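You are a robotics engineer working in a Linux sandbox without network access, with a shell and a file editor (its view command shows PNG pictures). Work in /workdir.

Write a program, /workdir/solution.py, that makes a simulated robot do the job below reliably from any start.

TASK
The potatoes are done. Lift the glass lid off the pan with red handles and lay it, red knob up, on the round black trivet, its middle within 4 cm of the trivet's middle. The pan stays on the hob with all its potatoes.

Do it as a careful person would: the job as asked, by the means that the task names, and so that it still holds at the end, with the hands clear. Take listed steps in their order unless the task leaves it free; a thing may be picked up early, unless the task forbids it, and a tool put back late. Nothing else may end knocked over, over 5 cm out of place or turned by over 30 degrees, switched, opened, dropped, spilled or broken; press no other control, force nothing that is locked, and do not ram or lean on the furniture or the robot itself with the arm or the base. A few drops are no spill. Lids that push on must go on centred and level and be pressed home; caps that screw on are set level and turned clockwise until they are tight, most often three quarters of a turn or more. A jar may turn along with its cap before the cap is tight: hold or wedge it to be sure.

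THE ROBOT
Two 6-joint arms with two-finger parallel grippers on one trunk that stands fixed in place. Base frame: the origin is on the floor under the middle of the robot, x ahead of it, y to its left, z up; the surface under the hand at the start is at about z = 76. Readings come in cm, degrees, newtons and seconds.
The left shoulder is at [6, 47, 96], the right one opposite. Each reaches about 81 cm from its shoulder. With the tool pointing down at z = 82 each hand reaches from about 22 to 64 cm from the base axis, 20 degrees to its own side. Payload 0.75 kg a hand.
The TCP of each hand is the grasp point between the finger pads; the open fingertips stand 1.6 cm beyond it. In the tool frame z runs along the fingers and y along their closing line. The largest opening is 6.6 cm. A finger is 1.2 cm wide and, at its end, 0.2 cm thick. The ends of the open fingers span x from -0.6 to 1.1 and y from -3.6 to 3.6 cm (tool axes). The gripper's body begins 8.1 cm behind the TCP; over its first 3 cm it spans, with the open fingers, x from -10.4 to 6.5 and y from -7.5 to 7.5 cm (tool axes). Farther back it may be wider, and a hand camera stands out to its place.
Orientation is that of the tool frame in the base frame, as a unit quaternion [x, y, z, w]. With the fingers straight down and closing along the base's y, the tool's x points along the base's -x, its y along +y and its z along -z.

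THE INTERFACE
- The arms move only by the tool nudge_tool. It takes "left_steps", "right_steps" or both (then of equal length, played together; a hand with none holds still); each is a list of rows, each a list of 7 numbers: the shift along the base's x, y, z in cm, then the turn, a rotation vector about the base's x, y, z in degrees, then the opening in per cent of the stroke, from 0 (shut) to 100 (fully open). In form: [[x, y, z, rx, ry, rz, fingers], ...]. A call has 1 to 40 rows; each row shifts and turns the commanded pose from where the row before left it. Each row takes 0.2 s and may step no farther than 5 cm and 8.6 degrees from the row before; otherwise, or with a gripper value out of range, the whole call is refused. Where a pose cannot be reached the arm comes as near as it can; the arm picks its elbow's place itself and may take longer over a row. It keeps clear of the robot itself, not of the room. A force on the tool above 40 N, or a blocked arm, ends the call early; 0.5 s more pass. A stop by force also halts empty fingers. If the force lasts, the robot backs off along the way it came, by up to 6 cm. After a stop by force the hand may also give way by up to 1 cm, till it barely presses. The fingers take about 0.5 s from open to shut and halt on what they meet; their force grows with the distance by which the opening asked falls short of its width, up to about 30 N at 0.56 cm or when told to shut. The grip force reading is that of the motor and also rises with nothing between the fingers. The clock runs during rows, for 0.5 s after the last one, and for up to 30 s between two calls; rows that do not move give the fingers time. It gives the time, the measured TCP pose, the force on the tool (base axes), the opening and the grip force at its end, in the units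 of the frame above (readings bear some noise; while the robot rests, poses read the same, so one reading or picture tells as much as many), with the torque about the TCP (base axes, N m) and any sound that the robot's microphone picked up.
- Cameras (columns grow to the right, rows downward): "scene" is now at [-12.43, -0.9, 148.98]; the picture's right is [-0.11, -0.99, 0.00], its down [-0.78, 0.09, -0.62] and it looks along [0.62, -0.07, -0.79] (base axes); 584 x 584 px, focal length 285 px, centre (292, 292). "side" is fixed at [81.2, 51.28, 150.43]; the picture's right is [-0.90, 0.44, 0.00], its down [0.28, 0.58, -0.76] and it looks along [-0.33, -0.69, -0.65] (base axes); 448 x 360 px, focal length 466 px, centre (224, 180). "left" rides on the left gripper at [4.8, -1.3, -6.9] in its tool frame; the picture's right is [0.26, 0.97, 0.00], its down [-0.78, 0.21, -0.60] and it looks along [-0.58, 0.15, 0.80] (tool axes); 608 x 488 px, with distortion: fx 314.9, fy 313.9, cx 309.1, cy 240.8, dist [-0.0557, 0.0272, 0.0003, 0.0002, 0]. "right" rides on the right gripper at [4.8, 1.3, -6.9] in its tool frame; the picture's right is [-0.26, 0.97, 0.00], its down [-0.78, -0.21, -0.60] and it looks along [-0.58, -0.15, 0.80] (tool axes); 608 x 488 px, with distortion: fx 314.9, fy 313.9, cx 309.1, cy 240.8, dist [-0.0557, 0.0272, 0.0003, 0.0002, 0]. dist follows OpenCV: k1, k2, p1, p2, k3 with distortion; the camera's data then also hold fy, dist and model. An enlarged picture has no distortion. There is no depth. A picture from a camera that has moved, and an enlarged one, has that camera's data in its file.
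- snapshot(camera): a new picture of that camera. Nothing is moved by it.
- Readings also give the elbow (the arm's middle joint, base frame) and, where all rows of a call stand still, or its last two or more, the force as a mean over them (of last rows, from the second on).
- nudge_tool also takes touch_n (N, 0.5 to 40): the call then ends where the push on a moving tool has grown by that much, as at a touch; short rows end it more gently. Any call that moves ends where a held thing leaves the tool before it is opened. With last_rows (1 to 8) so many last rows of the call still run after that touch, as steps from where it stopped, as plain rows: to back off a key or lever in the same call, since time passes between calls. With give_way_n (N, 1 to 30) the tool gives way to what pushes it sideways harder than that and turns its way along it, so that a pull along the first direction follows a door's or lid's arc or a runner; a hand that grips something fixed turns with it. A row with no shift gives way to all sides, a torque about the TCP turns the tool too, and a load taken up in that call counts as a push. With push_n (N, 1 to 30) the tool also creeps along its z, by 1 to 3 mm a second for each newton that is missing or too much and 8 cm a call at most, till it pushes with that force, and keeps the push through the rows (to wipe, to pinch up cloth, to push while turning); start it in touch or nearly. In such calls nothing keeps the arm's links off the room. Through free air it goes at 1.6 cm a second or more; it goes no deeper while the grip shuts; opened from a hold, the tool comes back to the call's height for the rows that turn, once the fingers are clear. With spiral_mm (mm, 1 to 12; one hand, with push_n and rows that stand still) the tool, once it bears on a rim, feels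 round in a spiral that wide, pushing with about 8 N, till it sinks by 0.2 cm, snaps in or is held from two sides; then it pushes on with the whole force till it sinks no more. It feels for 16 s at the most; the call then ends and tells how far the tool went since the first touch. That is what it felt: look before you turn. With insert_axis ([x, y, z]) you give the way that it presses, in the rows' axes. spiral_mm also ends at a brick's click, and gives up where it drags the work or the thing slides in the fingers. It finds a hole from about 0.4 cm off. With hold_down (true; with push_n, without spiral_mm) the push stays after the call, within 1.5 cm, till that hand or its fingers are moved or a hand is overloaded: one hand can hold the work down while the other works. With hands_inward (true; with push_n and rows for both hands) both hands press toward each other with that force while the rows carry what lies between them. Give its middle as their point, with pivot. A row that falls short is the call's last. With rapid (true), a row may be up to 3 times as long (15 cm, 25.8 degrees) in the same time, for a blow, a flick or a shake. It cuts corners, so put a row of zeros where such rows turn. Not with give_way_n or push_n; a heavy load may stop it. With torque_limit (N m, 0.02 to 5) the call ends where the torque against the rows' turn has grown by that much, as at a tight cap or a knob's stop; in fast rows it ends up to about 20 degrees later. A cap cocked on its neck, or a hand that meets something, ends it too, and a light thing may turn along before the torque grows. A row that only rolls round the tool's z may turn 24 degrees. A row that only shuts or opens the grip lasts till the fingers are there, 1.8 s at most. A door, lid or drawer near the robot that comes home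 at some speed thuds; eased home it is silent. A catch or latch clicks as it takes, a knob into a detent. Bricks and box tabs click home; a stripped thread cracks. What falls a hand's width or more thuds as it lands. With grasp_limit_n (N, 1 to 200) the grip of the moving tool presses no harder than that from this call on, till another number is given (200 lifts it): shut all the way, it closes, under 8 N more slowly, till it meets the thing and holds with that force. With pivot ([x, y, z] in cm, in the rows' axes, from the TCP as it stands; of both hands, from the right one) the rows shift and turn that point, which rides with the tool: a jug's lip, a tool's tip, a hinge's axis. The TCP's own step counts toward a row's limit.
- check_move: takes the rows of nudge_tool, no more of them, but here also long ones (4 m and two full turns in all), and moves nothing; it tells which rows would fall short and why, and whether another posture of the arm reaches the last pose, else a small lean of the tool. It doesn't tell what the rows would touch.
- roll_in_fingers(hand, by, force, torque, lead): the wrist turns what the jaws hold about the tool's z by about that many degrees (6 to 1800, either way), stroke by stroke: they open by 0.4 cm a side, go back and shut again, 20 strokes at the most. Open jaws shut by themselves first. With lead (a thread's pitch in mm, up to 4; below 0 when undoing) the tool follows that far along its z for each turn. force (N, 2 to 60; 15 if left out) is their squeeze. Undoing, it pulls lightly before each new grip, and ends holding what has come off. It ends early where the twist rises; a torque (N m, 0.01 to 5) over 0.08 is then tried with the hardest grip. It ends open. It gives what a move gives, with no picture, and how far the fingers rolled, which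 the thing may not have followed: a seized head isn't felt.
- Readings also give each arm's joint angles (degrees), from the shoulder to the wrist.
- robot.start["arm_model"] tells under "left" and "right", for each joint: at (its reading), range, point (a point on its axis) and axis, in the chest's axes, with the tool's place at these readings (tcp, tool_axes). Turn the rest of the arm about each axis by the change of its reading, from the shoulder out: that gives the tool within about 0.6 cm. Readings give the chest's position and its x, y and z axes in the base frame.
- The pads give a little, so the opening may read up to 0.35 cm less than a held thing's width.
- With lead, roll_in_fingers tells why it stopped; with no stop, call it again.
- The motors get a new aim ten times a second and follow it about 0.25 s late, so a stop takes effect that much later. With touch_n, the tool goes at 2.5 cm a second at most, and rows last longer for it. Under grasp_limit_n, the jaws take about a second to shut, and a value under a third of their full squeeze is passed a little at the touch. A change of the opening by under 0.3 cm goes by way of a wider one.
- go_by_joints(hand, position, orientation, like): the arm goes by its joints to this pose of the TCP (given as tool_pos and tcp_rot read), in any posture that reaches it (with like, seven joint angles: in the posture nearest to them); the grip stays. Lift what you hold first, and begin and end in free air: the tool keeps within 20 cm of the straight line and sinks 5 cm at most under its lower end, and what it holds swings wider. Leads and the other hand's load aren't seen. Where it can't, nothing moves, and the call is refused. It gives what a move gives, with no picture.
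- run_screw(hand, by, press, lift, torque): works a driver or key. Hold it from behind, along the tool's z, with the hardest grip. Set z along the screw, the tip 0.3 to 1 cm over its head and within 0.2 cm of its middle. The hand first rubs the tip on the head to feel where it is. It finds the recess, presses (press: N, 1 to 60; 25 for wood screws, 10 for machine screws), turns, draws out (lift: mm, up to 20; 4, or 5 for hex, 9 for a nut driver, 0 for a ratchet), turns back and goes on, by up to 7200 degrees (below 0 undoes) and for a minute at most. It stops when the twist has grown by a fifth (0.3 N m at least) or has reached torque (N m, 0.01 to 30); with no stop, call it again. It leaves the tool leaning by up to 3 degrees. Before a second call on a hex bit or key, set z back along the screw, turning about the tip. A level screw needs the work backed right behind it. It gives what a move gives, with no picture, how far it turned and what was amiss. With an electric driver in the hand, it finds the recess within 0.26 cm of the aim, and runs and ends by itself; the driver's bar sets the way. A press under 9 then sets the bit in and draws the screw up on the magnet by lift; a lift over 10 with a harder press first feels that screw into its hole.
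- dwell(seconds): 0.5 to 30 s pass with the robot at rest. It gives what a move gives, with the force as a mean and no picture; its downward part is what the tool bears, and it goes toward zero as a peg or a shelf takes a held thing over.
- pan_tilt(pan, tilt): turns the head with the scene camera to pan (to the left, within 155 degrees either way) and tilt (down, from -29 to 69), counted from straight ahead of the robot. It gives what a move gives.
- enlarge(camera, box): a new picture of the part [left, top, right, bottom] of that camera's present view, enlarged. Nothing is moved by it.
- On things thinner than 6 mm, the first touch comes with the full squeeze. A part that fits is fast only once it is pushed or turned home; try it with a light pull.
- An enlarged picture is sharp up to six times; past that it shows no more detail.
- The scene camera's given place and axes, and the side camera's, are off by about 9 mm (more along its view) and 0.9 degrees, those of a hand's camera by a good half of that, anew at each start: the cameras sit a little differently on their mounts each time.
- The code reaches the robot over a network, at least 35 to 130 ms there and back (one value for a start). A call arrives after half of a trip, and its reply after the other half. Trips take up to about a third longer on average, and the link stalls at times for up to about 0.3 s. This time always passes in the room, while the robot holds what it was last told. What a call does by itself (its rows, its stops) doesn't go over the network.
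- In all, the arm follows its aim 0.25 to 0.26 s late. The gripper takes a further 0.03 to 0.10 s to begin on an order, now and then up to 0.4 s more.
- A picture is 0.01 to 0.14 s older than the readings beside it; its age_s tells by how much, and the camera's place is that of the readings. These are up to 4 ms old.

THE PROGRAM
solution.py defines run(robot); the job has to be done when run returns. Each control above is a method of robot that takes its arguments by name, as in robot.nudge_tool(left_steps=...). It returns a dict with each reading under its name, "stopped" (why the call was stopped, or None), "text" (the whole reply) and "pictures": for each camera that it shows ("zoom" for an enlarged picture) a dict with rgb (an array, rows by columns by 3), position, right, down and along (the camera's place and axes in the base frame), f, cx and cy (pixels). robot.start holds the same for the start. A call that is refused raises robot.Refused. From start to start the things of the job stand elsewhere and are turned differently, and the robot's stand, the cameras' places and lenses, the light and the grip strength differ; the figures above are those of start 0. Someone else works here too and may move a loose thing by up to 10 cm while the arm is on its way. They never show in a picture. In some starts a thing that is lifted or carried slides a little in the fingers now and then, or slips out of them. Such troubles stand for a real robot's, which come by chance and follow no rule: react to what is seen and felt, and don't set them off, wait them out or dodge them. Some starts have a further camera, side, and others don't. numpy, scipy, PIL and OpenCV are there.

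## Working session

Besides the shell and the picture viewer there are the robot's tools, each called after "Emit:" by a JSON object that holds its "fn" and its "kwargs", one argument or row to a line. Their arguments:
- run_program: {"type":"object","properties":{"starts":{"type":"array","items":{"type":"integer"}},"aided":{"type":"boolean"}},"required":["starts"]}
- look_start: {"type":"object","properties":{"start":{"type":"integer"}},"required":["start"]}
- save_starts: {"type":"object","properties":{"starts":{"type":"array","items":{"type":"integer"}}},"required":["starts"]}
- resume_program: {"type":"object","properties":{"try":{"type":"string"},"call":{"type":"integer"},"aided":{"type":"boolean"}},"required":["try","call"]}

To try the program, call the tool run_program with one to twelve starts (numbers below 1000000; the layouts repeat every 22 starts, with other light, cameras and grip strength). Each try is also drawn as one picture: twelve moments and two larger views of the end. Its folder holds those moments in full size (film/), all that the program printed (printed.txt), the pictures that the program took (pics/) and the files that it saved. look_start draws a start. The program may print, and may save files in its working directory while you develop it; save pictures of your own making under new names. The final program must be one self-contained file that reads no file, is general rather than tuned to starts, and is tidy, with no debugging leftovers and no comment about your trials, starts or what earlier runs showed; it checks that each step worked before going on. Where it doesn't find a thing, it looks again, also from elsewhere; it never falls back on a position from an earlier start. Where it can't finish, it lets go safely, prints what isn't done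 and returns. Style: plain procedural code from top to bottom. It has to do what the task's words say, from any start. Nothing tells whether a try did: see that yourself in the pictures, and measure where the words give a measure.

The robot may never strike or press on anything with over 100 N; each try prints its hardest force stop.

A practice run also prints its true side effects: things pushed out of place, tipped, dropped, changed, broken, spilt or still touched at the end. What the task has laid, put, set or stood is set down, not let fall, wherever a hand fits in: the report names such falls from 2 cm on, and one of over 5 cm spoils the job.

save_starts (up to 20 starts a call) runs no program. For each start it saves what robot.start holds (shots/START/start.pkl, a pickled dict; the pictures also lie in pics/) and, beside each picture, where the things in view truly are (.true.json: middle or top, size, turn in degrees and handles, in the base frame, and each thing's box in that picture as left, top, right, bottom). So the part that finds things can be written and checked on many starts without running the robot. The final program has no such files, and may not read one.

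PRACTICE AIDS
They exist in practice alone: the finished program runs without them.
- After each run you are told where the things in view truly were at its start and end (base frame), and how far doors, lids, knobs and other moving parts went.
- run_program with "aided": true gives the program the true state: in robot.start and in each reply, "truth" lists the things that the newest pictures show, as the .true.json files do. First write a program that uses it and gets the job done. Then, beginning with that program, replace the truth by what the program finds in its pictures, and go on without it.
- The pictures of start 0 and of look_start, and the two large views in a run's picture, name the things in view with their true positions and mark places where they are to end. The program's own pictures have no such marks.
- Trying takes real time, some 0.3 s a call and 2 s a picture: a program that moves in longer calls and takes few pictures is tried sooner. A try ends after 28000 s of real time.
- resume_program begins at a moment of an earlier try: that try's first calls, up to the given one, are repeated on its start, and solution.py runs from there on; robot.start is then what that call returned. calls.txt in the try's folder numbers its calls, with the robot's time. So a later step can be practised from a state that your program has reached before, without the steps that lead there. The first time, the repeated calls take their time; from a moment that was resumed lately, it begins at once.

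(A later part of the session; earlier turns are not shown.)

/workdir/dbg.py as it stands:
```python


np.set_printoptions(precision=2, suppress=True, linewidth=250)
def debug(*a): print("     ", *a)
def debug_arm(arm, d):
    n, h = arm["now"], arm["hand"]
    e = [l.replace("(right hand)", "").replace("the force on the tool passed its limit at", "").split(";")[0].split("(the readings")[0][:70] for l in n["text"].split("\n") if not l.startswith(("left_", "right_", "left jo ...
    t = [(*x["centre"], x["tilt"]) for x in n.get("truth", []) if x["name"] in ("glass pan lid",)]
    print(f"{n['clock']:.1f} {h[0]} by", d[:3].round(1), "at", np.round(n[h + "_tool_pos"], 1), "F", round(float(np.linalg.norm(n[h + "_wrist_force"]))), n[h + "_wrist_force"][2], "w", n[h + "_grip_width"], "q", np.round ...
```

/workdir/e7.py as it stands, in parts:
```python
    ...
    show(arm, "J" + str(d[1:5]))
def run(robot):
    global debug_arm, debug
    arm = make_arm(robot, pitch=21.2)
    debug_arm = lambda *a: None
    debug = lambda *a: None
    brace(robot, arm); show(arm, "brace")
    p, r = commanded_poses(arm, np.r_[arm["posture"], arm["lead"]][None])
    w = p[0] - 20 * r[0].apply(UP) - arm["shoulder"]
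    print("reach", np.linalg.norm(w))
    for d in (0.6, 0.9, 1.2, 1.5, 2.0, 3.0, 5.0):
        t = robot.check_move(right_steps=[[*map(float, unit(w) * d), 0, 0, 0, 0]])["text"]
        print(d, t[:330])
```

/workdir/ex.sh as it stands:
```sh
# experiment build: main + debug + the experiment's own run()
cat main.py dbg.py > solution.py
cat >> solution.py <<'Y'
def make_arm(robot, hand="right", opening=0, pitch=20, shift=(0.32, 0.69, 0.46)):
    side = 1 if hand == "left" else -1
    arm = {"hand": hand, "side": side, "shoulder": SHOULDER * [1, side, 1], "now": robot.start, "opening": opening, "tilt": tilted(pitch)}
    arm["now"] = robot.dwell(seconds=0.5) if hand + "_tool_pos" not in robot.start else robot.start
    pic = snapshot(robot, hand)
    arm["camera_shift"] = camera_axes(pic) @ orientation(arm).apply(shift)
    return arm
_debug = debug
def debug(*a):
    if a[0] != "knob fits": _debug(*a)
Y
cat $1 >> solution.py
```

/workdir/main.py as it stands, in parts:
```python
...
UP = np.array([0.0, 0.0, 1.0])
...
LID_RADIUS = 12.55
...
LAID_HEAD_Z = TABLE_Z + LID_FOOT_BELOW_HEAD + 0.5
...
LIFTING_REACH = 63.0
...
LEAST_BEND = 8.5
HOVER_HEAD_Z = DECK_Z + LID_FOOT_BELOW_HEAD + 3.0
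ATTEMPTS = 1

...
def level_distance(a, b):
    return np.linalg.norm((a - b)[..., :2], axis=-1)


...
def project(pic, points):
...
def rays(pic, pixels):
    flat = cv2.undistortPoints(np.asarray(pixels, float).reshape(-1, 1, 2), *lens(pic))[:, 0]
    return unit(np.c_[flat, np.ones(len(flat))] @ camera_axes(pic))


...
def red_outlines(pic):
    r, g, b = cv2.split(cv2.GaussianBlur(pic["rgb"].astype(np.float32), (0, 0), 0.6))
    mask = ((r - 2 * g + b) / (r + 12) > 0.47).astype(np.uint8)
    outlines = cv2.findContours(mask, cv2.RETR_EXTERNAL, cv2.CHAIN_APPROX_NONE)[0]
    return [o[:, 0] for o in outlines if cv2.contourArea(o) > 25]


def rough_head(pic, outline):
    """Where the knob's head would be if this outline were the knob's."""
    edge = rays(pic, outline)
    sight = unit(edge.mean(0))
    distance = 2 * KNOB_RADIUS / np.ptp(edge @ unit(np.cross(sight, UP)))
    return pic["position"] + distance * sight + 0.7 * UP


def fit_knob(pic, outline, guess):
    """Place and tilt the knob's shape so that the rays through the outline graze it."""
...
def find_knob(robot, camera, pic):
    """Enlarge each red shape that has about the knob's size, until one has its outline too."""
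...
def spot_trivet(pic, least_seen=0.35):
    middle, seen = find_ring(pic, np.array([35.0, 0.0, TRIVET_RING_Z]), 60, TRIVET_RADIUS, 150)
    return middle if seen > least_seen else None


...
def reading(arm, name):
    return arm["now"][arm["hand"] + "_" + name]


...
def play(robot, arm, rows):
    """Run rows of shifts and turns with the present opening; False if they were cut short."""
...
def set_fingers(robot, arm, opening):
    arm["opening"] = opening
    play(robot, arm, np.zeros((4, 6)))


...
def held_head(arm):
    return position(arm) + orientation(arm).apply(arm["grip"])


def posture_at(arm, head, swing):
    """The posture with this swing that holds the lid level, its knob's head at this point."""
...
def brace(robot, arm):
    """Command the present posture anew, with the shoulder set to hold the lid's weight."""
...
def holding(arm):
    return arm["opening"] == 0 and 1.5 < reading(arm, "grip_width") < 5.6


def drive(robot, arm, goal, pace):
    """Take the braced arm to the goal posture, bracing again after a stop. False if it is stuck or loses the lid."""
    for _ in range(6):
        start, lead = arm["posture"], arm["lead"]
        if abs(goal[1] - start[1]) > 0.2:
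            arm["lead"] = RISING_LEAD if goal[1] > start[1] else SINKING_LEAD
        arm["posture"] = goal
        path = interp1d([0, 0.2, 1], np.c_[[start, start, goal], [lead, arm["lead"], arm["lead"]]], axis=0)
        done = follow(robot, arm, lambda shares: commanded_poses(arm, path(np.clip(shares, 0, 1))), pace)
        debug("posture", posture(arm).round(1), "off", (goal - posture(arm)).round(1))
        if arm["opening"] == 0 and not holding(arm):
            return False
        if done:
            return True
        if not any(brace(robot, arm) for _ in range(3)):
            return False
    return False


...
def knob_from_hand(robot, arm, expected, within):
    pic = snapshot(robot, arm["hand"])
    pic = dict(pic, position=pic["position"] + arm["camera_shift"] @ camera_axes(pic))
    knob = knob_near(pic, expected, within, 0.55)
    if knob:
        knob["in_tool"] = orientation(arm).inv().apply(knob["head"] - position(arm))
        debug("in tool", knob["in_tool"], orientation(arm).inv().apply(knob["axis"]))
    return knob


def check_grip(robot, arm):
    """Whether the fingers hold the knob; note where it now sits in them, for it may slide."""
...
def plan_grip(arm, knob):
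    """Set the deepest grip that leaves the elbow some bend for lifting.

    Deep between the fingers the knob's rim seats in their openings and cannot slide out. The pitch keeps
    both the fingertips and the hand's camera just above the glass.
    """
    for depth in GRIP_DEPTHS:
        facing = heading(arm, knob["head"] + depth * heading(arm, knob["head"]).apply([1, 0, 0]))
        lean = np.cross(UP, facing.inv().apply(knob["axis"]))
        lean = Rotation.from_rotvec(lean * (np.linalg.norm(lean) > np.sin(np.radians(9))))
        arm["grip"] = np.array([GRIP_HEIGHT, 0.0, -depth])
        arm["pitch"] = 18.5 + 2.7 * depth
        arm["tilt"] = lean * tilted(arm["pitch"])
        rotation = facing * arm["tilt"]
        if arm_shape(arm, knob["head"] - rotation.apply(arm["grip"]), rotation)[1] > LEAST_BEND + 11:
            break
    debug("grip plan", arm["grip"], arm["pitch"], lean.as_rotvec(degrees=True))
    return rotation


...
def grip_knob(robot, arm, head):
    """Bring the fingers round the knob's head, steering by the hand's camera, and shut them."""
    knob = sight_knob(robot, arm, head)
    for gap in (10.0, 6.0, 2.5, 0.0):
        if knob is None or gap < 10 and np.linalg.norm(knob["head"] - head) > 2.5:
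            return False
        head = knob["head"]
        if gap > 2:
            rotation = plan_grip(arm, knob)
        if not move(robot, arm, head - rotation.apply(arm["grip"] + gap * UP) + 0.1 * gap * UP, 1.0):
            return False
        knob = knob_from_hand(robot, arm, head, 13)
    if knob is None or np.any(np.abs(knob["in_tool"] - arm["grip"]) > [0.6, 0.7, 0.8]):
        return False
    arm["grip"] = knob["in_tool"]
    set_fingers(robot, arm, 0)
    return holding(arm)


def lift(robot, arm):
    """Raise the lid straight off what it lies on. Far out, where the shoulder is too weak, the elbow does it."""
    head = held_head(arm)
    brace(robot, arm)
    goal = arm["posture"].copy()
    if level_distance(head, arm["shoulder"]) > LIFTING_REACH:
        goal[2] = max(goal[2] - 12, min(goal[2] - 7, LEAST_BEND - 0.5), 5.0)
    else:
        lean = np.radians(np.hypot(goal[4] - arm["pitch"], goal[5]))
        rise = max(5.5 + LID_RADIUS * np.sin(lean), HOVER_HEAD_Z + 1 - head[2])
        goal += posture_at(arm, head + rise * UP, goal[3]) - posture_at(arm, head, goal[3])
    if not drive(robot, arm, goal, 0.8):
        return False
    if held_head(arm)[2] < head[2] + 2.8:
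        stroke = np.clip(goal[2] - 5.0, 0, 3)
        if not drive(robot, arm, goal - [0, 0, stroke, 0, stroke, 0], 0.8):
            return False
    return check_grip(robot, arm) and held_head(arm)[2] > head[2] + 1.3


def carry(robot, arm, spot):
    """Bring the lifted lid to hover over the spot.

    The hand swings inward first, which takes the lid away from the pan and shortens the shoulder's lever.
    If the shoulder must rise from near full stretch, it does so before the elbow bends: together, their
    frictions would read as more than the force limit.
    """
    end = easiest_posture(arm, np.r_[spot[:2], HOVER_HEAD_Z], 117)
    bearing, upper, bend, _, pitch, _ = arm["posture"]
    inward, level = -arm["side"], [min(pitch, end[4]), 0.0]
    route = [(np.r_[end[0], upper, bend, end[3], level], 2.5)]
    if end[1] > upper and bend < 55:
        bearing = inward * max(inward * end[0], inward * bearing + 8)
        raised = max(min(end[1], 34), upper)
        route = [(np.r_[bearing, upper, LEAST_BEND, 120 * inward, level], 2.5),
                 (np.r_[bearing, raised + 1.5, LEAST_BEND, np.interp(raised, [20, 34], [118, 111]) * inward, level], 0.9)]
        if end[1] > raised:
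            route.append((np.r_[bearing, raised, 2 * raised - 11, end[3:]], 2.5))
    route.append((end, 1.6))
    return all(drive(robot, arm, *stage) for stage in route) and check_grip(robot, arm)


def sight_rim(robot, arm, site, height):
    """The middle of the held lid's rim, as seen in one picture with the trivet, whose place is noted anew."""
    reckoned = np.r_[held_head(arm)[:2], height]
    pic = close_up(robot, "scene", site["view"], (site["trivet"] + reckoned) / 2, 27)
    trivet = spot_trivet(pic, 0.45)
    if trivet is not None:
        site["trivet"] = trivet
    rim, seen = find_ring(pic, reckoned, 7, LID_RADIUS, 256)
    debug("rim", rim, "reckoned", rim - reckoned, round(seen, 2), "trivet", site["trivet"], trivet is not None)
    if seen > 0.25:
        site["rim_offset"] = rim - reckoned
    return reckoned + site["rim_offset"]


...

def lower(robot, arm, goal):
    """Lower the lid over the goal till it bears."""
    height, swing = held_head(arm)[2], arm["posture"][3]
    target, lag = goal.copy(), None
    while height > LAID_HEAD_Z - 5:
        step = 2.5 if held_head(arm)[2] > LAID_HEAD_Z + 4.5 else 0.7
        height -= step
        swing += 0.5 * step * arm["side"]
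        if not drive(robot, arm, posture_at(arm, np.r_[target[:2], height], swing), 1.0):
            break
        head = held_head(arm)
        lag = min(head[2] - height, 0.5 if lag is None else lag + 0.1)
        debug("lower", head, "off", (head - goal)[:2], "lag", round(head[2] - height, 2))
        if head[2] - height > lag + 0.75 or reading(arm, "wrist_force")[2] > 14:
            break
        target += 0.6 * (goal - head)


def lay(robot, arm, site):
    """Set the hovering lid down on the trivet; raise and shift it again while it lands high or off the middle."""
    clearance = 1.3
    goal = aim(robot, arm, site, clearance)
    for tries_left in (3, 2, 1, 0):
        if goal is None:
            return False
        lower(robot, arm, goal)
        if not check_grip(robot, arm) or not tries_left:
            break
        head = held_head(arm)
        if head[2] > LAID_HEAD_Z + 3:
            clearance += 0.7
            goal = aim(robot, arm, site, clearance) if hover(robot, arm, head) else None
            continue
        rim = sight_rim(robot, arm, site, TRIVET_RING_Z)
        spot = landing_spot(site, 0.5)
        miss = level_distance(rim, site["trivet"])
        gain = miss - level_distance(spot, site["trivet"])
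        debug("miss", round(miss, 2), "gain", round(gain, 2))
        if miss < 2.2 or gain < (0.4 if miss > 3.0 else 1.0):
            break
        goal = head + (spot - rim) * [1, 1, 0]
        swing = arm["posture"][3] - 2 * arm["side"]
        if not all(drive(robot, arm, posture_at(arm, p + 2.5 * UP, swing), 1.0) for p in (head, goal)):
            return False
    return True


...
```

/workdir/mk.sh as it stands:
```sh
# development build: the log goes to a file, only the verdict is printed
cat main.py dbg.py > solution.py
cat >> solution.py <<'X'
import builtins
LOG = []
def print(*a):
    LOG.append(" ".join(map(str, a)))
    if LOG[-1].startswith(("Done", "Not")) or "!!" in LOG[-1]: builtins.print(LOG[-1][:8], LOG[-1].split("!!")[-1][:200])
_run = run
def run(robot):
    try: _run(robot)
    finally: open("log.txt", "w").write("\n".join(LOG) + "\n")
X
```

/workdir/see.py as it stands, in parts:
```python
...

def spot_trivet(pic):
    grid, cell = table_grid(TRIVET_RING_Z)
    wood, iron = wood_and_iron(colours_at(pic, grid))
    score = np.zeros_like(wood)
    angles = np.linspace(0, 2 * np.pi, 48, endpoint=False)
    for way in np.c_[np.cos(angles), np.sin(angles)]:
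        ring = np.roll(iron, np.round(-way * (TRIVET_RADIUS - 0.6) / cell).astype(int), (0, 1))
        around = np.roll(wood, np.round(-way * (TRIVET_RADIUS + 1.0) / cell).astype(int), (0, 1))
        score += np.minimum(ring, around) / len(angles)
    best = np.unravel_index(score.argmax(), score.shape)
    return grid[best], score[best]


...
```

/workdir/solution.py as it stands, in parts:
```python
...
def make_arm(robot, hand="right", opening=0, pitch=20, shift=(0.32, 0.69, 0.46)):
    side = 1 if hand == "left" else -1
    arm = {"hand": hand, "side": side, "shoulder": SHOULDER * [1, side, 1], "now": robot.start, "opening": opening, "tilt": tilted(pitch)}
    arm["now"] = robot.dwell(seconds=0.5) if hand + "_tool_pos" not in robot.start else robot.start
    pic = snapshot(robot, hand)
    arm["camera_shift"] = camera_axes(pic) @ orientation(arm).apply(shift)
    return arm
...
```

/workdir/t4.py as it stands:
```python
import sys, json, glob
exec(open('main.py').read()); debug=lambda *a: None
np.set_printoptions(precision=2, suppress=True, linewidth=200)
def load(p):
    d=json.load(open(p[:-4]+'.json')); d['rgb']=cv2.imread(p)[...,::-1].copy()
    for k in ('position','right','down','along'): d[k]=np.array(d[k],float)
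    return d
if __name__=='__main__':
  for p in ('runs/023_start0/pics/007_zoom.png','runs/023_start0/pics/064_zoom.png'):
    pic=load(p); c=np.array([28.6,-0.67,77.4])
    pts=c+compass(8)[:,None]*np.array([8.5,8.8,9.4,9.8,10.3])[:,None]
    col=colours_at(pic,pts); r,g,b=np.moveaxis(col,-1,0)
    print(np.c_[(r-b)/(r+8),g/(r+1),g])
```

Emit:
{"fn": "resume_program", "kwargs": {
  "try": "034_start1",
  "call": 19
}}

```text
start 1: the program ran to its end; ended at 34 s after 9 calls; force stops 0; side effects: pan lid is still touched; picture: runs/036_start1/film.png
truly, at the start (base frame, cm): glass pan lid middle [69.7, -4.7, 93.0], turned -90.0 degrees; trivet middle [29.5, 5.9, 76.9], turned 54.0 degrees; less heat key middle [51.5, 5.0, 82.2], slid to -0.0 (shut 0.0, open 0.2); more heat key middle [51.4, -6.0, 82.2], slid to -0.0 (shut 0.0, open 0.2); hob power key middle [51.3, -14.3, 82.2], slid to -0.0 (shut 0.0, open 0.2)
truly, at the end (base frame, cm): glass pan lid middle [69.8, -4.5, 93.3], turned -90.0 degrees; trivet middle [29.5, 5.9, 76.9], turned 54.0 degrees; two-handled pan middle [69.7, -4.6, 86.2], turned -107.0 degrees; induction hob middle [65.0, -4.9, 79.1], turned -90.0 degrees; more heat key middle [51.4, -6.0, 82.2], slid to -0.0 (shut 0.0, open 0.2); less heat key middle [51.5, 5.0, 82.2], slid to -0.0 (shut 0.0, open 0.2); hob power key middle [51.3, -14.3, 82.2], slid to -0.0 (shut 0.0, open 0.2); clear water bottle middle [77.2, -27.2, 88.1], turned -90.0 degrees; teaspoon middle [65.5, -34.0, 76.7], turned -6.0 degrees; blue bottle cap middle [82.5, -35.0, 76.8], turned -90.0 degrees; serving plate middle [60.0, 58.9, 77.2], turned -90.0 degrees
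truly, parts that move: less heat key slides from 0 (shut) to 2 (open) mm: -0 at the start, -0 to -0 on the way, -0 at the end; more heat key slides from 0 (shut) to 2 (open) mm: -0 at the start, -0 to -0 on the way, -0 at the end; hob power key slides from 0 (shut) to 2 (open) mm: -0 at the start, -0 to -0 on the way, -0 at the end
brace 33.3 u 15.2 b 19.7 p 20.3 cmd [15.4 19.8 21.3] 2.5 Fr 17 Fz -3 tau [ 2.6  0.4 -0.1] 
reach 59.69883588379712
0.6 every row is in reach
0.9 every row is in reach
1.2 right hand would fall short: row 1 (row 1: the arm is stretched; short by 0.5 cm and 0.0 degrees; no clear posture reaches the last pose from here)
1.5 right hand would fall short: row 1 (row 1: joint 2 at its end (1 is at the shoulder); short by 0.6 cm and 0.0 degrees; no clear posture reaches the last pose from here)
2.0 right hand would fall short: row 1 (row 1: joint 2 at its end (1 is at the shoulder); short by 1.1 cm and 0.0 degrees; no clear posture reaches the last pose from here)
3.0 right hand would fall short: row 1 (row 1: joint 2 at its end (1 is at the shoulder); short by 2.1 cm and 0.0 degrees; no clear posture reaches the last pose from here)
5.0 right hand would fall short: row 1 (row 1: joint 2 at its end (1 is at the shoulder); short by 4.1 cm and 0.0 degrees; no clear posture reaches the last pose from here)
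```

Emit:
{"fn": "resume_program", "kwargs": {
  "try": "034_start4",
  "call": 19
}}

```text
start 4: the program ran to its end; ended at 32 s after 9 calls; force stops 0; side effects: pan lid is still touched; picture: runs/037_start4/film.png
truly, at the start (base frame, cm): glass pan lid middle [74.7, -9.7, 93.0], turned -90.0 degrees; trivet middle [32.5, -10.6, 76.9], turned -3.0 degrees; less heat key middle [56.5, 0.0, 82.2], slid to -0.0 (shut 0.0, open 0.2); hob power key middle [56.3, -19.3, 82.2], slid to -0.0 (shut 0.0, open 0.2); skimmer middle [56.5, -56.0, 76.9], turned 88.0 degrees; more heat key middle [56.4, -11.0, 82.2], slid to -0.0 (shut 0.0, open 0.2); teaspoon middle [70.5, -39.0, 76.7], turned -6.0 degrees; right table drawer middle [44.9, -60.0, 66.1], slid to 0.0 (shut 0.0, open 32.0); sauce bowl middle [76.0, -52.5, 79.4], turned -90.0 degrees; clear water bottle middle [82.2, -32.2, 88.1], turned -90.0 degrees; induction hob middle [70.0, -9.9, 79.1], turned -90.0 degrees; two-handled pan middle [74.8, -9.7, 86.2], turned -107.0 degrees
truly, at the end (base frame, cm): glass pan lid middle [74.9, -9.6, 93.1], turned -90.0 degrees; trivet middle [32.5, -10.6, 76.9], turned -3.0 degrees; two-handled pan middle [74.8, -9.7, 86.2], turned -107.0 degrees; induction hob middle [70.0, -9.9, 79.1], turned -90.0 degrees; more heat key middle [56.4, -11.0, 82.2], slid to -0.0 (shut 0.0, open 0.2); less heat key middle [56.5, 0.0, 82.2], slid to -0.0 (shut 0.0, open 0.2); hob power key middle [56.3, -19.3, 82.2], slid to -0.0 (shut 0.0, open 0.2); clear water bottle middle [82.2, -32.2, 88.1], turned -90.0 degrees; blue bottle cap middle [87.5, -40.0, 76.8], turned -90.0 degrees; serving plate middle [65.0, 59.1, 77.2], turned -90.0 degrees
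truly, parts that move: less heat key slides from 0 (shut) to 2 (open) mm: -0 at the start, -0 to -0 on the way, -0 at the end; hob power key slides from 0 (shut) to 2 (open) mm: -0 at the start, -0 to -0 on the way, -0 at the end; more heat key slides from 0 (shut) to 2 (open) mm: -0 at the start, -0 to -0 on the way, -0 at the end; right table drawer slides from 0 (shut) to 320 (open) mm: 0 at the start, 0 to 0 on the way, 0 at the end
brace 32.1 u 14.7 b 18.6 p 17.4 cmd [15.1 18.5 18.5] 2.5 Fr 4 Fz -3 tau [2.7 1.5 0.6] 
reach 59.81472212432854
0.6 every row is in reach
0.9 every row is in reach
1.2 right hand would fall short: row 1 (row 1: joint 2 at its end (1 is at the shoulder); short by 0.5 cm and 0.0 degrees; no clear posture reaches the last pose from here)
1.5 right hand would fall short: row 1 (row 1: joint 2 at its end (1 is at the shoulder); short by 0.8 cm and 0.0 degrees; no clear posture reaches the last pose from here)
2.0 right hand would fall short: row 1 (row 1: joint 2 at its end (1 is at the shoulder); short by 1.2 cm and 0.0 degrees; no clear posture reaches the last pose from here)
3.0 right hand would fall short: row 1 (row 1: joint 2 at its end (1 is at the shoulder); short by 2.3 cm and 0.0 degrees; no clear posture reaches the last pose from here)
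5.0 right hand would fall short: row 1 (row 1: joint 2 at its end (1 is at the shoulder); short by 4.3 cm and 0.0 degrees; no clear posture reaches the last pose from here)
```

```bash
cd /workdir; cat > ed.py <<'E'
s=open('main.py').read()
def rep(a,b):
    global s
    assert s.count(a)==1,(s.count(a),a)
    s=s.replace(a,b)
def block(start,end,new):
    global s
    i=s.index(start); j=s.index(end,i)
    s=s[:i]+new+s[j:]
def save(): open('main.py','w').write(s)
E
python - <<'E'
exec(open('ed.py').read())
rep("def drive(robot, arm, goal, pace):","def drive(robot, arm, goal, pace, tries=6):")
rep("""    for _ in range(6):
        start, lead""","""    for _ in range(tries):
        start, lead""")
rep("> LEAST_BEND + 11:","> (19.5 if depth > 1.55 else 24):")
block("def lift(robot, arm):","def carry(",'''def lift(robot, arm):
    """Raise the lid straight off what it lies on.

    Far out the shoulder is too weak for that, so the elbow does it. The edge that will lead is rolled up a
    little, and the wrist makes up for the hand's droop.
    """
    head = held_head(arm)
    brace(robot, arm)
    goal = arm["posture"].copy()
    if level_distance(head, arm["shoulder"]) > LIFTING_REACH:
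        goal[2] = max(goal[2] - 14, min(goal[2] - 6, LEAST_BEND), 5.0)
        goal[5] -= 2.5 * arm["side"]
        drive(robot, arm, goal, 0.8, tries=1)
        if holding(arm) and held_head(arm)[2] < head[2] + 2.5 and brace(robot, arm):
            bearing, upper, bend, swing, _, _ = arm["posture"]
            drive(robot, arm, np.r_[bearing, upper, min(bend, LEAST_BEND), swing, goal[4] - 1.5, goal[5]], 0.8, tries=1)
    else:
        lean = np.radians(np.hypot(goal[4] - arm["pitch"], goal[5]))
        rise = max(5.5 + LID_RADIUS * np.sin(lean), HOVER_HEAD_Z + 1 - head[2])
        goal += posture_at(arm, head + rise * UP, goal[3]) - posture_at(arm, head, goal[3])
        drive(robot, arm, goal, 0.8)
    return check_grip(robot, arm) and held_head(arm)[2] > head[2] + 0.8


''')
save()
s=open('e6.py').read().split("def run(robot):")[0]
s+='''def run(robot):
    arm = make_arm(robot, pitch=21.2); arm["pitch"] = 21.2; arm["grip"] = np.array([-0.46, -0.32, -1.07])
    print(lift(robot, arm))
    print(carry(robot, arm, np.array([31.5, 5.9, 77])))
'''
open('e7.py','w').write(s)
E
sh ex.sh e7.py
```

```text
(no output)
```

Emit:
{"fn": "resume_program", "kwargs": {
  "try": "034_start1",
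  "call": 19,
  "aided": true
}}

```text
start 1: the program ran to its end; ended at 50 s after 10 calls; force stops 1, the hardest at 40 N; side effects: pan lid is still touched; pan lid does not stay where it was left; picture: runs/038_start1/film.png
truly, at the start (base frame, cm): glass pan lid middle [69.7, -4.7, 93.0], turned -90.0 degrees; trivet middle [29.5, 5.9, 76.9], turned 54.0 degrees; less heat key middle [51.5, 5.0, 82.2], slid to -0.0 (shut 0.0, open 0.2); more heat key middle [51.4, -6.0, 82.2], slid to -0.0 (shut 0.0, open 0.2); hob power key middle [51.3, -14.3, 82.2], slid to -0.0 (shut 0.0, open 0.2)
truly, at the end (base frame, cm): glass pan lid middle [30.2, 6.9, 90.5], turned 23.0 degrees; trivet middle [29.5, 5.9, 76.9], turned 54.0 degrees; less heat key middle [51.5, 5.0, 82.2], slid to -0.0 (shut 0.0, open 0.2); more heat key middle [51.4, -6.0, 82.2], slid to -0.0 (shut 0.0, open 0.2); hob power key middle [51.3, -14.3, 82.2], slid to -0.0 (shut 0.0, open 0.2); baby potato middle [67.2, -0.6, 84.2], turned -20.0 degrees; induction hob middle [65.0, -4.9, 79.1], turned -90.0 degrees; serving plate middle [60.0, 58.9, 77.2], turned -90.0 degrees; two-handled pan middle [69.7, -4.6, 86.2], turned -107.0 degrees; baby potato middle [68.0, -11.1, 84.0], turned -115.0 degrees
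truly, parts that move: less heat key slides from 0 (shut) to 2 (open) mm: -0 at the start, -0 to -0 on the way, -0 at the end; more heat key slides from 0 (shut) to 2 (open) mm: -0 at the start, -0 to -0 on the way, -0 at the end; hob power key slides from 0 (shut) to 2 (open) mm: -0 at the start, -0 to -0 on the way, -0 at the end
33.3 r by [0. 0. 0.] at [71.2 -3.9 94.7] F 19 -3.4 w 4.59 q [33 64 31  9 16 -9] (69.8, -4.5, 93.3, 1)  
36.8 r by [-0.3 -0.2  5.9] at [71.3 -3.9 95.8] F 6 -1.4 w 4.59 q [33 67 20  5 26 -3] (69.6, -4.5, 94.4, 3) !! ['stopped in row 15 :  40 N ']
      posture [32.9 12.   9.3  2.4 23.3  2.3] off [ 0.   3.4 -0.8 -0.  -2.   0.2]
37.6 r by [0. 0. 0.] at [71.4 -3.8 96. ] F 7 -1.6 w 4.59 q [33 67 21  6 25 -4] (69.7, -4.4, 94.5, 2)  
38.4 r by [0. 0. 0.] at [71.5 -3.8 96. ] F 5 -3.5 w 4.59 q [33 67 21  6 24 -4] (69.8, -4.4, 94.6, 2)  
39.8 r by [0.1 0.1 1.8] at [71.7 -3.6 96.7] F 12 -6.2 w 4.59 q [33 67 20  6 23 -4] (70.0, -4.2, 95.3, 3)  
      posture [32.8 12.1 10.   2.6 19.7  2.5] off [-0.   0.2 -1.5  0.   0.   0. ]
      in tool [ 0.28  0.23 -1.75] [-0.93  0.04 -0.38]
True
46.4 r by [-42.   10.7  -1. ] at [30.   7.1 98.4] F 16 -4.6 w 4.59 q [ 48  67  19  72 102 -89] (30.1, 7.0, 96.4, 1)  
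      posture [ 47.7  12.2   8.  101.   18.2   0.4] off [ 0.2  0.1  0.5  0.2  1.6 -0.4]
49.5 r by [ 0.3  0.1 -7. ] at [30.   6.9 92.6] F 7 0.3 w 4.59 q [ 48  68  28  69  99 -98] (30.2, 6.9, 90.5, 1)  
      posture [ 47.8  11.1  15.9 101.8  19.6   0.6] off [ 0.1  0.5  0.6 -0.6  1.6 -0.6]
      in tool [ 0.25  0.33 -1.71] [-0.92  0.05 -0.38]
True
```

```bash
cd /workdir; python - <<'E'
exec(open('ed.py').read())
block("def knob_near(pic, expected, within, least_match):","def find_knob(",'''def thick_parts(pic, outline, distance):
    """The parts of a red shape around its thickest spots, each with the place of a knob's head at that distance.

    They serve where the knob runs together with other red things in the picture.
    """
    pixels_per_cm = pic["f"] / distance
    shape = cv2.fillPoly(np.zeros(pic["rgb"].shape[:2], np.uint8), [outline], 1)
    thickness = cv2.distanceTransform(shape, cv2.DIST_L2, 5) / pixels_per_cm
    for _ in range(3):
        spot = np.unravel_index(thickness.argmax(), thickness.shape)[::-1]
        part = outline[np.linalg.norm(outline - spot, axis=1) < 4.0 * pixels_per_cm]
        if thickness.max() < 0.7 or len(part) < 30:
            break
        yield part, pic["position"] + distance * rays(pic, spot)[0] + 0.3 * UP
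        cv2.circle(thickness, tuple(map(int, spot)), int(3.0 * pixels_per_cm), 0, -1)


def knob_near(pic, expected, within, least_match):
    """The best fit of the knob to the red shapes around the expected place, or None."""
    candidates = []
    for outline in red_outlines(pic):
        candidates.append((outline, rough_head(pic, outline)))
        if cv2.pointPolygonTest(outline, tuple(project(pic, expected).tolist()), False) > 0:
            candidates.append((outline, expected))
        candidates += thick_parts(pic, outline, np.linalg.norm(expected - pic["position"]))
    fits = [fit_knob(pic, outline, guess) for outline, guess in candidates
            if np.linalg.norm(guess - expected) < within + 2]
    debug("knob fits", [(f["head"], f["axis"], round(f["match"], 2)) for f in fits])
    fits = [f for f in fits if f["match"] >= least_match and np.linalg.norm(f["head"] - expected) < within]
    return max(fits, key=lambda f: f["match"], default=None)


''')
save()
E
cat > t11.py <<'E'
exec(open('t4.py').read().split("if __name__")[0])
import time
debug=lambda *a: [print('  ',*x) for x in a[1]] if a[0]=='knob fits' else None
for f in ('012','015','017'):
    pic=load(f'runs/034_start13/pics/{f}_left.png'); t=time.time()
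    print(f, knob_near(pic,np.array([60.02,46.25,97.03]),13,0.55), time.time()-t)
E
python t11.py
```

```text
   [ 38.36  57.41 102.86] [-0.26 -0.    0.97] 0.0
   [57.69 46.82 93.81] [ 0.07 -0.04  1.  ] 0.73
   [ 38.79  56.4  103.67] [ 0.01 -0.    1.  ] 0.0
   [56.15 42.11 93.26] [ 0.12 -0.43  0.89] 0.42
012 {'head': array([57.69, 46.82, 93.81]), 'axis': array([ 0.07, -0.04,  1.  ]), 'match': np.float64(0.7333333333333333)} 1.185516357421875
   [60.94 44.59 93.3 ] [0.07 0.21 0.98] 0.28
   [ 39.58  56.51 101.26] [ 0.   -0.01  1.  ] 0.0
015 None 0.5204935073852539
   [ 38.93  57.34 102.39] [-0.09 -0.02  1.  ] 0.0
   [58.06 47.   94.22] [ 0.07 -0.05  1.  ] 0.9
   [ 40.64  56.33 103.41] [ 0.31 -0.06  0.95] 0.0
017 {'head': array([58.06, 47.  , 94.22]), 'axis': array([ 0.07, -0.05,  1.  ]), 'match': np.float64(0.9)} 0.9142603874206543
```

```bash
cd /workdir; python - <<'E'
exec(open('ed.py').read())
block("def knob_near(pic, expected, within, least_match):","def find_knob(",'''def knob_near(pic, expected, within, least_match, in_parts=False):
    """The best fit of the knob to the red shapes around the expected place, or None."""
    candidates = []
    for outline in red_outlines(pic):
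        candidates.append((outline, rough_head(pic, outline)))
        if cv2.pointPolygonTest(outline, tuple(project(pic, expected).tolist()), False) > 0:
            candidates.append((outline, expected))
        if in_parts:
            candidates += thick_parts(pic, outline, np.linalg.norm(expected - pic["position"]))
    fits = [fit_knob(pic, outline, guess) for outline, guess in candidates
            if np.linalg.norm(guess - expected) < within + 2]
    debug("knob fits", [(f["head"], f["axis"], round(f["match"], 2)) for f in fits])
    fits = [f for f in fits if f["match"] >= least_match and np.linalg.norm(f["head"] - expected) < within]
    return max(fits, key=lambda f: f["match"], default=None)


''')
rep("knob_near(pic, expected, within, 0.55)","knob_near(pic, expected, within, 0.55, in_parts=True)")
save()
E
cat > t12.py <<'E'
exec(open('t4.py').read().split("if __name__")[0])
from multiprocessing import Pool
fs=[f for f in sorted(glob.glob('runs/0[23][48]_start*/pics/0*_right.png')) if '/000_' not in f]
def job(f):
    rng=np.random.default_rng(1)
    pic=load(f); os_=red_outlines(pic)
    if not os_: return f,None
    c=[rough_head(pic,o) for o in os_]; c=[g for g in c if np.linalg.norm(g-pic['position'])<30]
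    old=[knob_near(pic,g,6,0.55) for g in c]; old=[o for o in old if o]
    if not old: return f,None
    o=max(old,key=lambda k:k['match']); d=np.linalg.norm(o['head']-pic['position'])
    n=knob_near(pic,o['head']+rng.normal(size=3)*d*0.05,13,0.55,True)
    return f,(round(d),round(o['match'],2),None if n is None else (round(n['match'],2),round(float(np.linalg.norm(n['head']-o['head'])),2)))
with Pool(8) as p: R=p.map(job,fs)
print(len(R))
for f,r in R:
    if r is None or r[2] is None or r[2][1]>0.15: print(f,r)
E
nproc; OMP_NUM_THREADS=1 python t12.py; sh mk.sh
```

```text
2
114
runs/028_start12/pics/082_right.png None
```

```bash
cd /workdir; python - <<'E'
exec(open('ed.py').read())
block("def lower(robot, arm, goal):","def lay(",'''def lower(robot, arm, goal):
    """Lower the lid over the goal till it bears."""
    height, swing = held_head(arm)[2], arm["posture"][3]
    target, forces = goal.copy(), []
    while height > LAID_HEAD_Z - 5:
        step = 2.2 if held_head(arm)[2] > LAID_HEAD_Z + 4.2 else 0.7
        height -= step
        swing += 0.5 * step * arm["side"]
        if not drive(robot, arm, posture_at(arm, np.r_[target[:2], height], swing), 1.0):
            break
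        forces.append(reading(arm, "wrist_force")[2])
        debug("lower", held_head(arm), "off", (held_head(arm) - goal)[:2], "lag", round(held_head(arm)[2] - height, 2))
        if forces[-1] > min(np.median(forces), 5) + 8:
            break
        target += 0.6 * (goal - held_head(arm))


''')
rep("""    arm["opening"] = opening
    play(robot, arm, np.zeros((4, 6)))
""","""    arm["opening"] = opening
    return any(play(robot, arm, np.zeros((4, 6))) for _ in range(3))
""")
rep("""    set_fingers(robot, arm, 0)
    return holding(arm)""","""    return set_fingers(robot, arm, 0) and holding(arm)""")
rep("spot_trivet(pic, 0.45)","spot_trivet(pic)")
rep("ATTEMPTS = 1","ATTEMPTS = 2")
save()
E
sh mk.sh
cat > sm.py <<'E'
"""Short digest of runs: python sm.py 039"""
import sys,glob,re
for d in sorted(glob.glob(f'runs/{sys.argv[1]}_start*'),key=lambda d:int(d.split('start')[1])):
    L=open(d+'/log.txt').read().split('\n'); print('==',d)
    ev=[l for l in L if re.match(r'\d',l)]
    g=[i for i,l in enumerate(ev) if float(l.split(' w ')[1].split()[0])<5.6]
    plans=[l.split()[4] if l.split()[3]=='0.' else l for l in L if 'grip plan' in l]
    print(' in tool',[re.findall(r'\[(.*?)\]',l)[0].split() for l in L if 'in tool' in l][4:])
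    print(' widths',sorted({ev[i].split(' w ')[1].split()[0][:3] for i in g},reverse=True),'stops',[l.split()[0] for l in ev if '!!' in l])
    if g: print(' lift',[l.split('] (')[-1][:24] if '] (' in l else l.split(' at ')[1][:18] for l in ev[g[0]:g[0]+4]])
    print(' ',[l.strip()[:60] for l in L if l.strip().startswith(('miss','shift','laid?')) ][1:], L[-2])
E
```

```text
(no output)
```

Emit:
{"fn": "run_program", "kwargs": {
  "starts": [1,9,13,3,6,10],
  "aided": true
}}

```text
start 1: the program ran to its end; ended at 101 s after 65 calls; force stops 0; side effects: none; picture: runs/039_start1/film.png
truly, at the start (base frame, cm): glass pan lid middle [69.7, -4.7, 93.0], turned -90.0 degrees; trivet middle [29.5, 5.9, 76.9], turned 54.0 degrees; less heat key middle [51.5, 5.0, 82.2], slid to -0.0 (shut 0.0, open 0.2); more heat key middle [51.4, -6.0, 82.2], slid to -0.0 (shut 0.0, open 0.2); hob power key middle [51.3, -14.3, 82.2], slid to -0.0 (shut 0.0, open 0.2)
truly, at the end (base frame, cm): glass pan lid middle [30.6, 5.8, 79.8], turned 16.0 degrees; trivet middle [29.5, 5.9, 76.9], turned 54.0 degrees; skimmer middle [51.5, -51.0, 76.9], turned 88.0 degrees; serving plate middle [60.0, 58.9, 77.2], turned -90.0 degrees; spoon middle [54.0, -82.5, 76.9], turned 86.0 degrees
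truly, parts that move: less heat key slides from 0 (shut) to 2 (open) mm: -0 at the start, -0 to -0 on the way, -0 at the end; more heat key slides from 0 (shut) to 2 (open) mm: -0 at the start, -0 to -0 on the way, -0 at the end; hob power key slides from 0 (shut) to 2 (open) mm: -0 at the start, -0 to -0 on the way, -0 at the end
64.8 r b  ['right hand out of reach, approached as far as the arm can: row 2 (row ']
68.0 r b  ['right hand out of reach, approached as far as the arm can: row 1 (row ']
70.5 r b  ['right hand out of reach, approached as far as the arm can: row 5 (row ']
72.9 r b  ['right hand out of reach, approached as far as the arm can: row 5 (row ']
75.3 r b  ['right hand out of reach, approached as far as the arm can: row 5 (row ']
77.8 r b  ['right hand out of reach, approached as far as the arm can: row 5 (row ']
80.2 r b  ['right hand out of reach, approached as far as the arm can: row 5 (row ']
Done: th Done: the lid lies on the trivet.

start 9: the program ran to its end; ended at 146 s after 95 calls; force stops 6, the hardest at 40 N; side effects: none; picture: runs/039_start9/film.png
truly, at the start (base frame, cm): glass pan lid middle [69.7, -4.7, 93.0], turned -90.0 degrees; trivet middle [31.2, 10.8, 76.9], turned 121.0 degrees; skimmer middle [51.5, -51.0, 76.9], turned 88.0 degrees; less heat key middle [51.5, 5.0, 82.2], slid to -0.0 (shut 0.0, open 0.2); spoon middle [54.0, -82.5, 76.9], turned 86.0 degrees; kitchen scale tare button middle [60.9, -75.0, 77.9], slid to -0.0 (shut 0.0, open 0.2); kitchen scale middle [69.5, -69.5, 76.9], turned -90.0 degrees; long life milk carton middle [67.5, -87.0, 86.1], turned -100.0 degrees; sauce bowl middle [71.0, -47.5, 79.4], turned -90.0 degrees; serving plate middle [60.0, 62.3, 77.2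], turned -90.0 degrees; more heat key middle [51.4, -6.0, 82.2], slid to -0.0 (shut 0.0, open 0.2)
truly, at the end (base frame, cm): glass pan lid middle [31.8, 10.7, 79.7], turned 18.0 degrees; trivet middle [31.2, 10.8, 76.9], turned 121.0 degrees; skimmer middle [51.5, -51.0, 76.9], turned 88.0 degrees; serving plate middle [60.0, 62.3, 77.2], turned -90.0 degrees
truly, parts that move: less heat key slides from 0 (shut) to 2 (open) mm: -0 at the start, -0 to -0 on the way, -0 at the end; kitchen scale tare button slides from 0 (shut) to 2 (open) mm: -0 at the start, -0 to -0 on the way, -0 at the end; more heat key slides from 0 (shut) to 2 (open) mm: -0 at the start, -0 to -0 on the way, -0 at the end; hob power key slides from 0 (shut) to 2 (open) mm: -0 at the start, -0 to -0 on the way, -0 at the end
44.7 r b  ['stopped in row 17 :  40 N ']
47.0 r b  ['stopped in row 5 :  40 N ']
49.5 r b  ['stopped in row 6 :  40 N ']
51.9 r b  ['stopped in row 5 :  40 N ']
54.2 r b  ['stopped in row 5 :  40 N ']
56.5 r b  ['stopped in row 4 :  40 N ']
Done: th Done: the lid lies on the trivet.

start 13: the program ran to its end; ended at 72 s after 52 calls; force stops 0; side effects: none; picture: runs/039_start13/film.png
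truly, at the start (base frame, cm): glass pan lid middle [59.7, 46.0, 93.0], turned -45.0 degrees; trivet middle [40.5, 6.4, 76.9], turned 6.0 degrees; dial middle [31.0, 85.2, 80.8], turned to 0.0 degrees (shut 0.0, open 355.0); kitchen timer middle [31.0, 85.2, 77.7], turned -33.0 degrees; onion middle [39.0, 95.3, 79.9], turned -5.0 degrees; serving plate middle [9.0, 82.9, 77.2], turned -45.0 degrees; garlic bulb middle [46.8, 92.5, 78.6], turned -35.0 degrees; potato bowl middle [23.1, 106.3, 79.5], turned -45.0 degrees; spare potato middle [20.5, 106.4, 78.1], turned 15.0 degrees; spare potato middle [24.4, 107.5, 78.2], turned -45.0 degrees; less heat key middle [39.9, 39.9, 82.2], slid to -0.0 (shut 0.0, open 0.2); two-handled pan middle [59.7, 46.0, 86.2], turned -62.0 degrees
truly, at the end (base frame, cm): glass pan lid middle [40.7, 6.2, 79.7], turned -89.0 degrees; trivet middle [40.5, 6.4, 76.9], turned 6.0 degrees; less heat key middle [39.9, 39.9, 82.2], slid to -0.0 (shut 0.0, open 0.2); baby potato middle [55.1, 47.1, 84.2], turned 25.0 degrees; baby potato middle [57.6, 50.3, 84.0], turned -10.0 degrees; two-handled pan middle [59.7, 46.0, 86.2], turned -62.0 degrees; baby potato middle [61.6, 50.2, 84.1], turned -10.0 degrees; dial middle [31.0, 85.2, 80.8], turned to 0.0 degrees (shut 0.0, open 355.0); more heat key middle [47.7, 32.1, 82.2], slid to -0.0 (shut 0.0, open 0.2); induction hob middle [56.5, 42.5, 79.1], turned -45.0 degrees; kitchen timer middle [31.0, 85.2, 77.7], turned -33.0 degrees; baby potato middle [63.2, 40.2, 84.0], turned -70.0 degrees
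truly, parts that move: dial turns from 0 (shut) to 355 (open) degrees: 0 at the start, 0 to 0 on the way, 0 at the end; less heat key slides from 0 (shut) to 2 (open) mm: -0 at the start, -0 to -0 on the way, -0 at the end; more heat key slides from 0 (shut) to 2 (open) mm: -0 at the start, -0 to -0 on the way, -0 at the end; hob power key slides from 0 (shut) to 2 (open) mm: -0 at the start, -0 to -0 on the way, -0 at the end; right table drawer slides from 0 (shut) to 320 (open) mm: 0 at the start, 0 to 0 on the way, 0 at the end
Done: th Done: the lid lies on the trivet.

start 3: the program ran to its end; ended at 101 s after 68 calls; force stops 2, the hardest at 40 N; side effects: none; picture: runs/039_start3/film.png
truly, at the start (base frame, cm): glass pan lid middle [69.7, -9.7, 93.0], turned -90.0 degrees; trivet middle [29.5, 6.2, 76.9], turned -58.0 degrees; skimmer middle [51.5, -56.0, 76.9], turned 88.0 degrees; spoon middle [54.0, -87.5, 76.9], turned 86.0 degrees; kitchen scale tare button middle [60.9, -80.0, 77.9], slid to -0.0 (shut 0.0, open 0.2); less heat key middle [51.5, 0.0, 82.2], slid to -0.0 (shut 0.0, open 0.2); kitchen scale middle [69.5, -74.5, 76.9], turned -90.0 degrees; sauce bowl middle [71.0, -52.5, 79.4], turned -90.0 degrees; long life milk carton middle [67.5, -92.0, 86.1], turned -100.0 degrees; serving plate middle [60.0, 56.9, 77.2], turned -90.0 degrees
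truly, at the end (base frame, cm): glass pan lid middle [31.2, 6.6, 79.8], turned 11.0 degrees; trivet middle [29.9, 6.3, 76.9], turned -59.0 degrees; skimmer middle [51.5, -56.0, 76.9], turned 88.0 degrees; serving plate middle [60.0, 56.9, 77.2], turned -90.0 degrees
truly, parts that move: kitchen scale tare button slides from 0 (shut) to 2 (open) mm: -0 at the start, -0 to -0 on the way, -0 at the end; less heat key slides from 0 (shut) to 2 (open) mm: -0 at the start, -0 to -0 on the way, -0 at the end; hob power key slides from 0 (shut) to 2 (open) mm: -0 at the start, -0 to -0 on the way, -0 at the end; more heat key slides from 0 (shut) to 2 (open) mm: -0 at the start, -0 to -0 on the way, -0 at the end
40.9 r b  ['stopped in row 25 :  40 N ']
42.9 r b  ['stopped in row 4 :  40 N ']
Done: th Done: the lid lies on the trivet.

start 6: the program ran to its end; ended at 128 s after 84 calls; force stops 21, the hardest at 40 N; side effects: pan lid was dropped, not set down; glass pan lid was let fall 6 cm into its place; picture: runs/039_start6/film.png
truly, at the start (base frame, cm): glass pan lid middle [69.7, -4.7, 93.0], turned -90.0 degrees; trivet middle [34.0, -6.2, 76.9], turned -110.0 degrees; hob power key middle [51.3, -14.3, 82.2], slid to -0.0 (shut 0.0, open 0.2); skimmer middle [51.5, -51.0, 76.9], turned 88.0 degrees; less heat key middle [51.5, 5.0, 82.2], slid to -0.0 (shut 0.0, open 0.2); teaspoon middle [65.5, -34.0, 76.7], turned -6.0 degrees; sauce bowl middle [71.0, -47.5, 79.4], turned -90.0 degrees; clear water bottle middle [77.2, -27.2, 88.1], turned -90.0 degrees; induction hob middle [65.0, -4.9, 79.1], turned -90.0 degrees; two-handled pan middle [69.8, -4.7, 86.2], turned -107.0 degrees; blue bottle cap middle [82.5, -35.0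, 76.8], turned -90.0 degrees
truly, at the end (base frame, cm): glass pan lid middle [39.1, 7.2, 83.1], turned -8.0 degrees; trivet middle [34.0, -6.2, 76.9], turned -110.0 degrees; skimmer middle [51.5, -51.0, 76.9], turned 88.0 degrees; spoon middle [54.0, -82.5, 76.9], turned 86.0 degrees; serving plate middle [60.0, 71.9, 77.2], turned -90.0 degrees; kitchen scale tare button middle [60.9, -75.0, 77.9], slid to -0.0 (shut 0.0, open 0.2)
truly, parts that move: hob power key slides from 0 (shut) to 2 (open) mm: -0 at the start, -0 to -0 on the way, -0 at the end; less heat key slides from 0 (shut) to 2 (open) mm: -0 at the start, -0 to -0 on the way, -0 at the end; kitchen scale tare button slides from 0 (shut) to 2 (open) mm: -0 at the start, -0 to -0 on the way, -0 at the end; more heat key slides from 0 (shut) to 2 (open) mm: -0 at the start, -0 to -0 on the way, -0 at the end
37.9 r b  ['stopped in row 18 :  40 N ']
40.5 r b  ['stopped in row 3 :  40 N ']
42.8 r b  ['stopped in row 3 :  40 N ']
44.9 r b  ['stopped in row 4 :  40 N ']
50.2 r b  ['stopped in row 19 :  40 N ']
51.5 r b  ['stopped :  40 N ']
53.4 r b  ['stopped in row 3 :  40 N ']
55.8 r b  ['stopped in row 6 :  40 N ']
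58.1 r b  ['stopped in row 5 :  40 N ']
60.2 r b  ['stopped in row 4 :  40 N ']
62.5 r b  ['stopped in row 6 :  40 N ']
65.0 r b  ['stopped in row 5 :  40 N ']
67.4 r b  ['stopped in row 6 :  40 N ']
69.8 r b  ['stopped in row 6 :  40 N ']
72.1 r b  ['heard: click']
77.0 r b  ['stopped in row 18 :  40 N ']
78.1 r b  ['stopped :  40 N ']
81.0 r b  ['stopped in row 9 :  40 N ']
84.1 r b  ['stopped in row 8 :  40 N ']
87.0 r b  ['stopped in row 8 :  40 N ']
89.7 r b  ['stopped in row 8 :  40 N ']
92.3 r b  ['stopped in row 7 :  40 N ']
Not done Not done: the lid does not lie on the trivet.

start 10: the program ran to its end; ended at 87 s after 55 calls; force stops 2, the hardest at 40 N; side effects: none; picture: runs/039_start10/film.png
truly, at the start (base frame, cm): glass pan lid middle [69.7, -9.7, 93.0], turned -90.0 degrees; trivet middle [28.3, 1.5, 76.9], turned -5.0 degrees; less heat key middle [51.5, 0.0, 82.2], slid to -0.0 (shut 0.0, open 0.2); more heat key middle [51.4, -11.0, 82.2], slid to -0.0 (shut 0.0, open 0.2); hob power key middle [51.3, -19.3, 82.2], slid to -0.0 (shut 0.0, open 0.2); induction hob middle [65.0, -9.9, 79.1], turned -90.0 degrees; two-handled pan middle [69.7, -9.7, 86.2], turned -107.0 degrees
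truly, at the end (base frame, cm): glass pan lid middle [30.5, 1.4, 79.9], turned 32.0 degrees; trivet middle [28.6, 1.5, 76.9], turned -6.0 degrees; skimmer middle [51.5, -56.0, 76.9], turned 88.0 degrees; serving plate middle [60.0, 58.6, 77.2], turned -90.0 degrees
truly, parts that move: less heat key slides from 0 (shut) to 2 (open) mm: -0 at the start, -0 to -0 on the way, -0 at the end; more heat key slides from 0 (shut) to 2 (open) mm: -0 at the start, -0 to -0 on the way, -0 at the end; hob power key slides from 0 (shut) to 2 (open) mm: -0 at the start, -0 to -0 on the way, -0 at the end
43.3 r b  ['stopped in row 22 :  40 N ']
46.3 r b  ['stopped in row 6 :  40 N ']
Done: th Done: the lid lies on the trivet.
```

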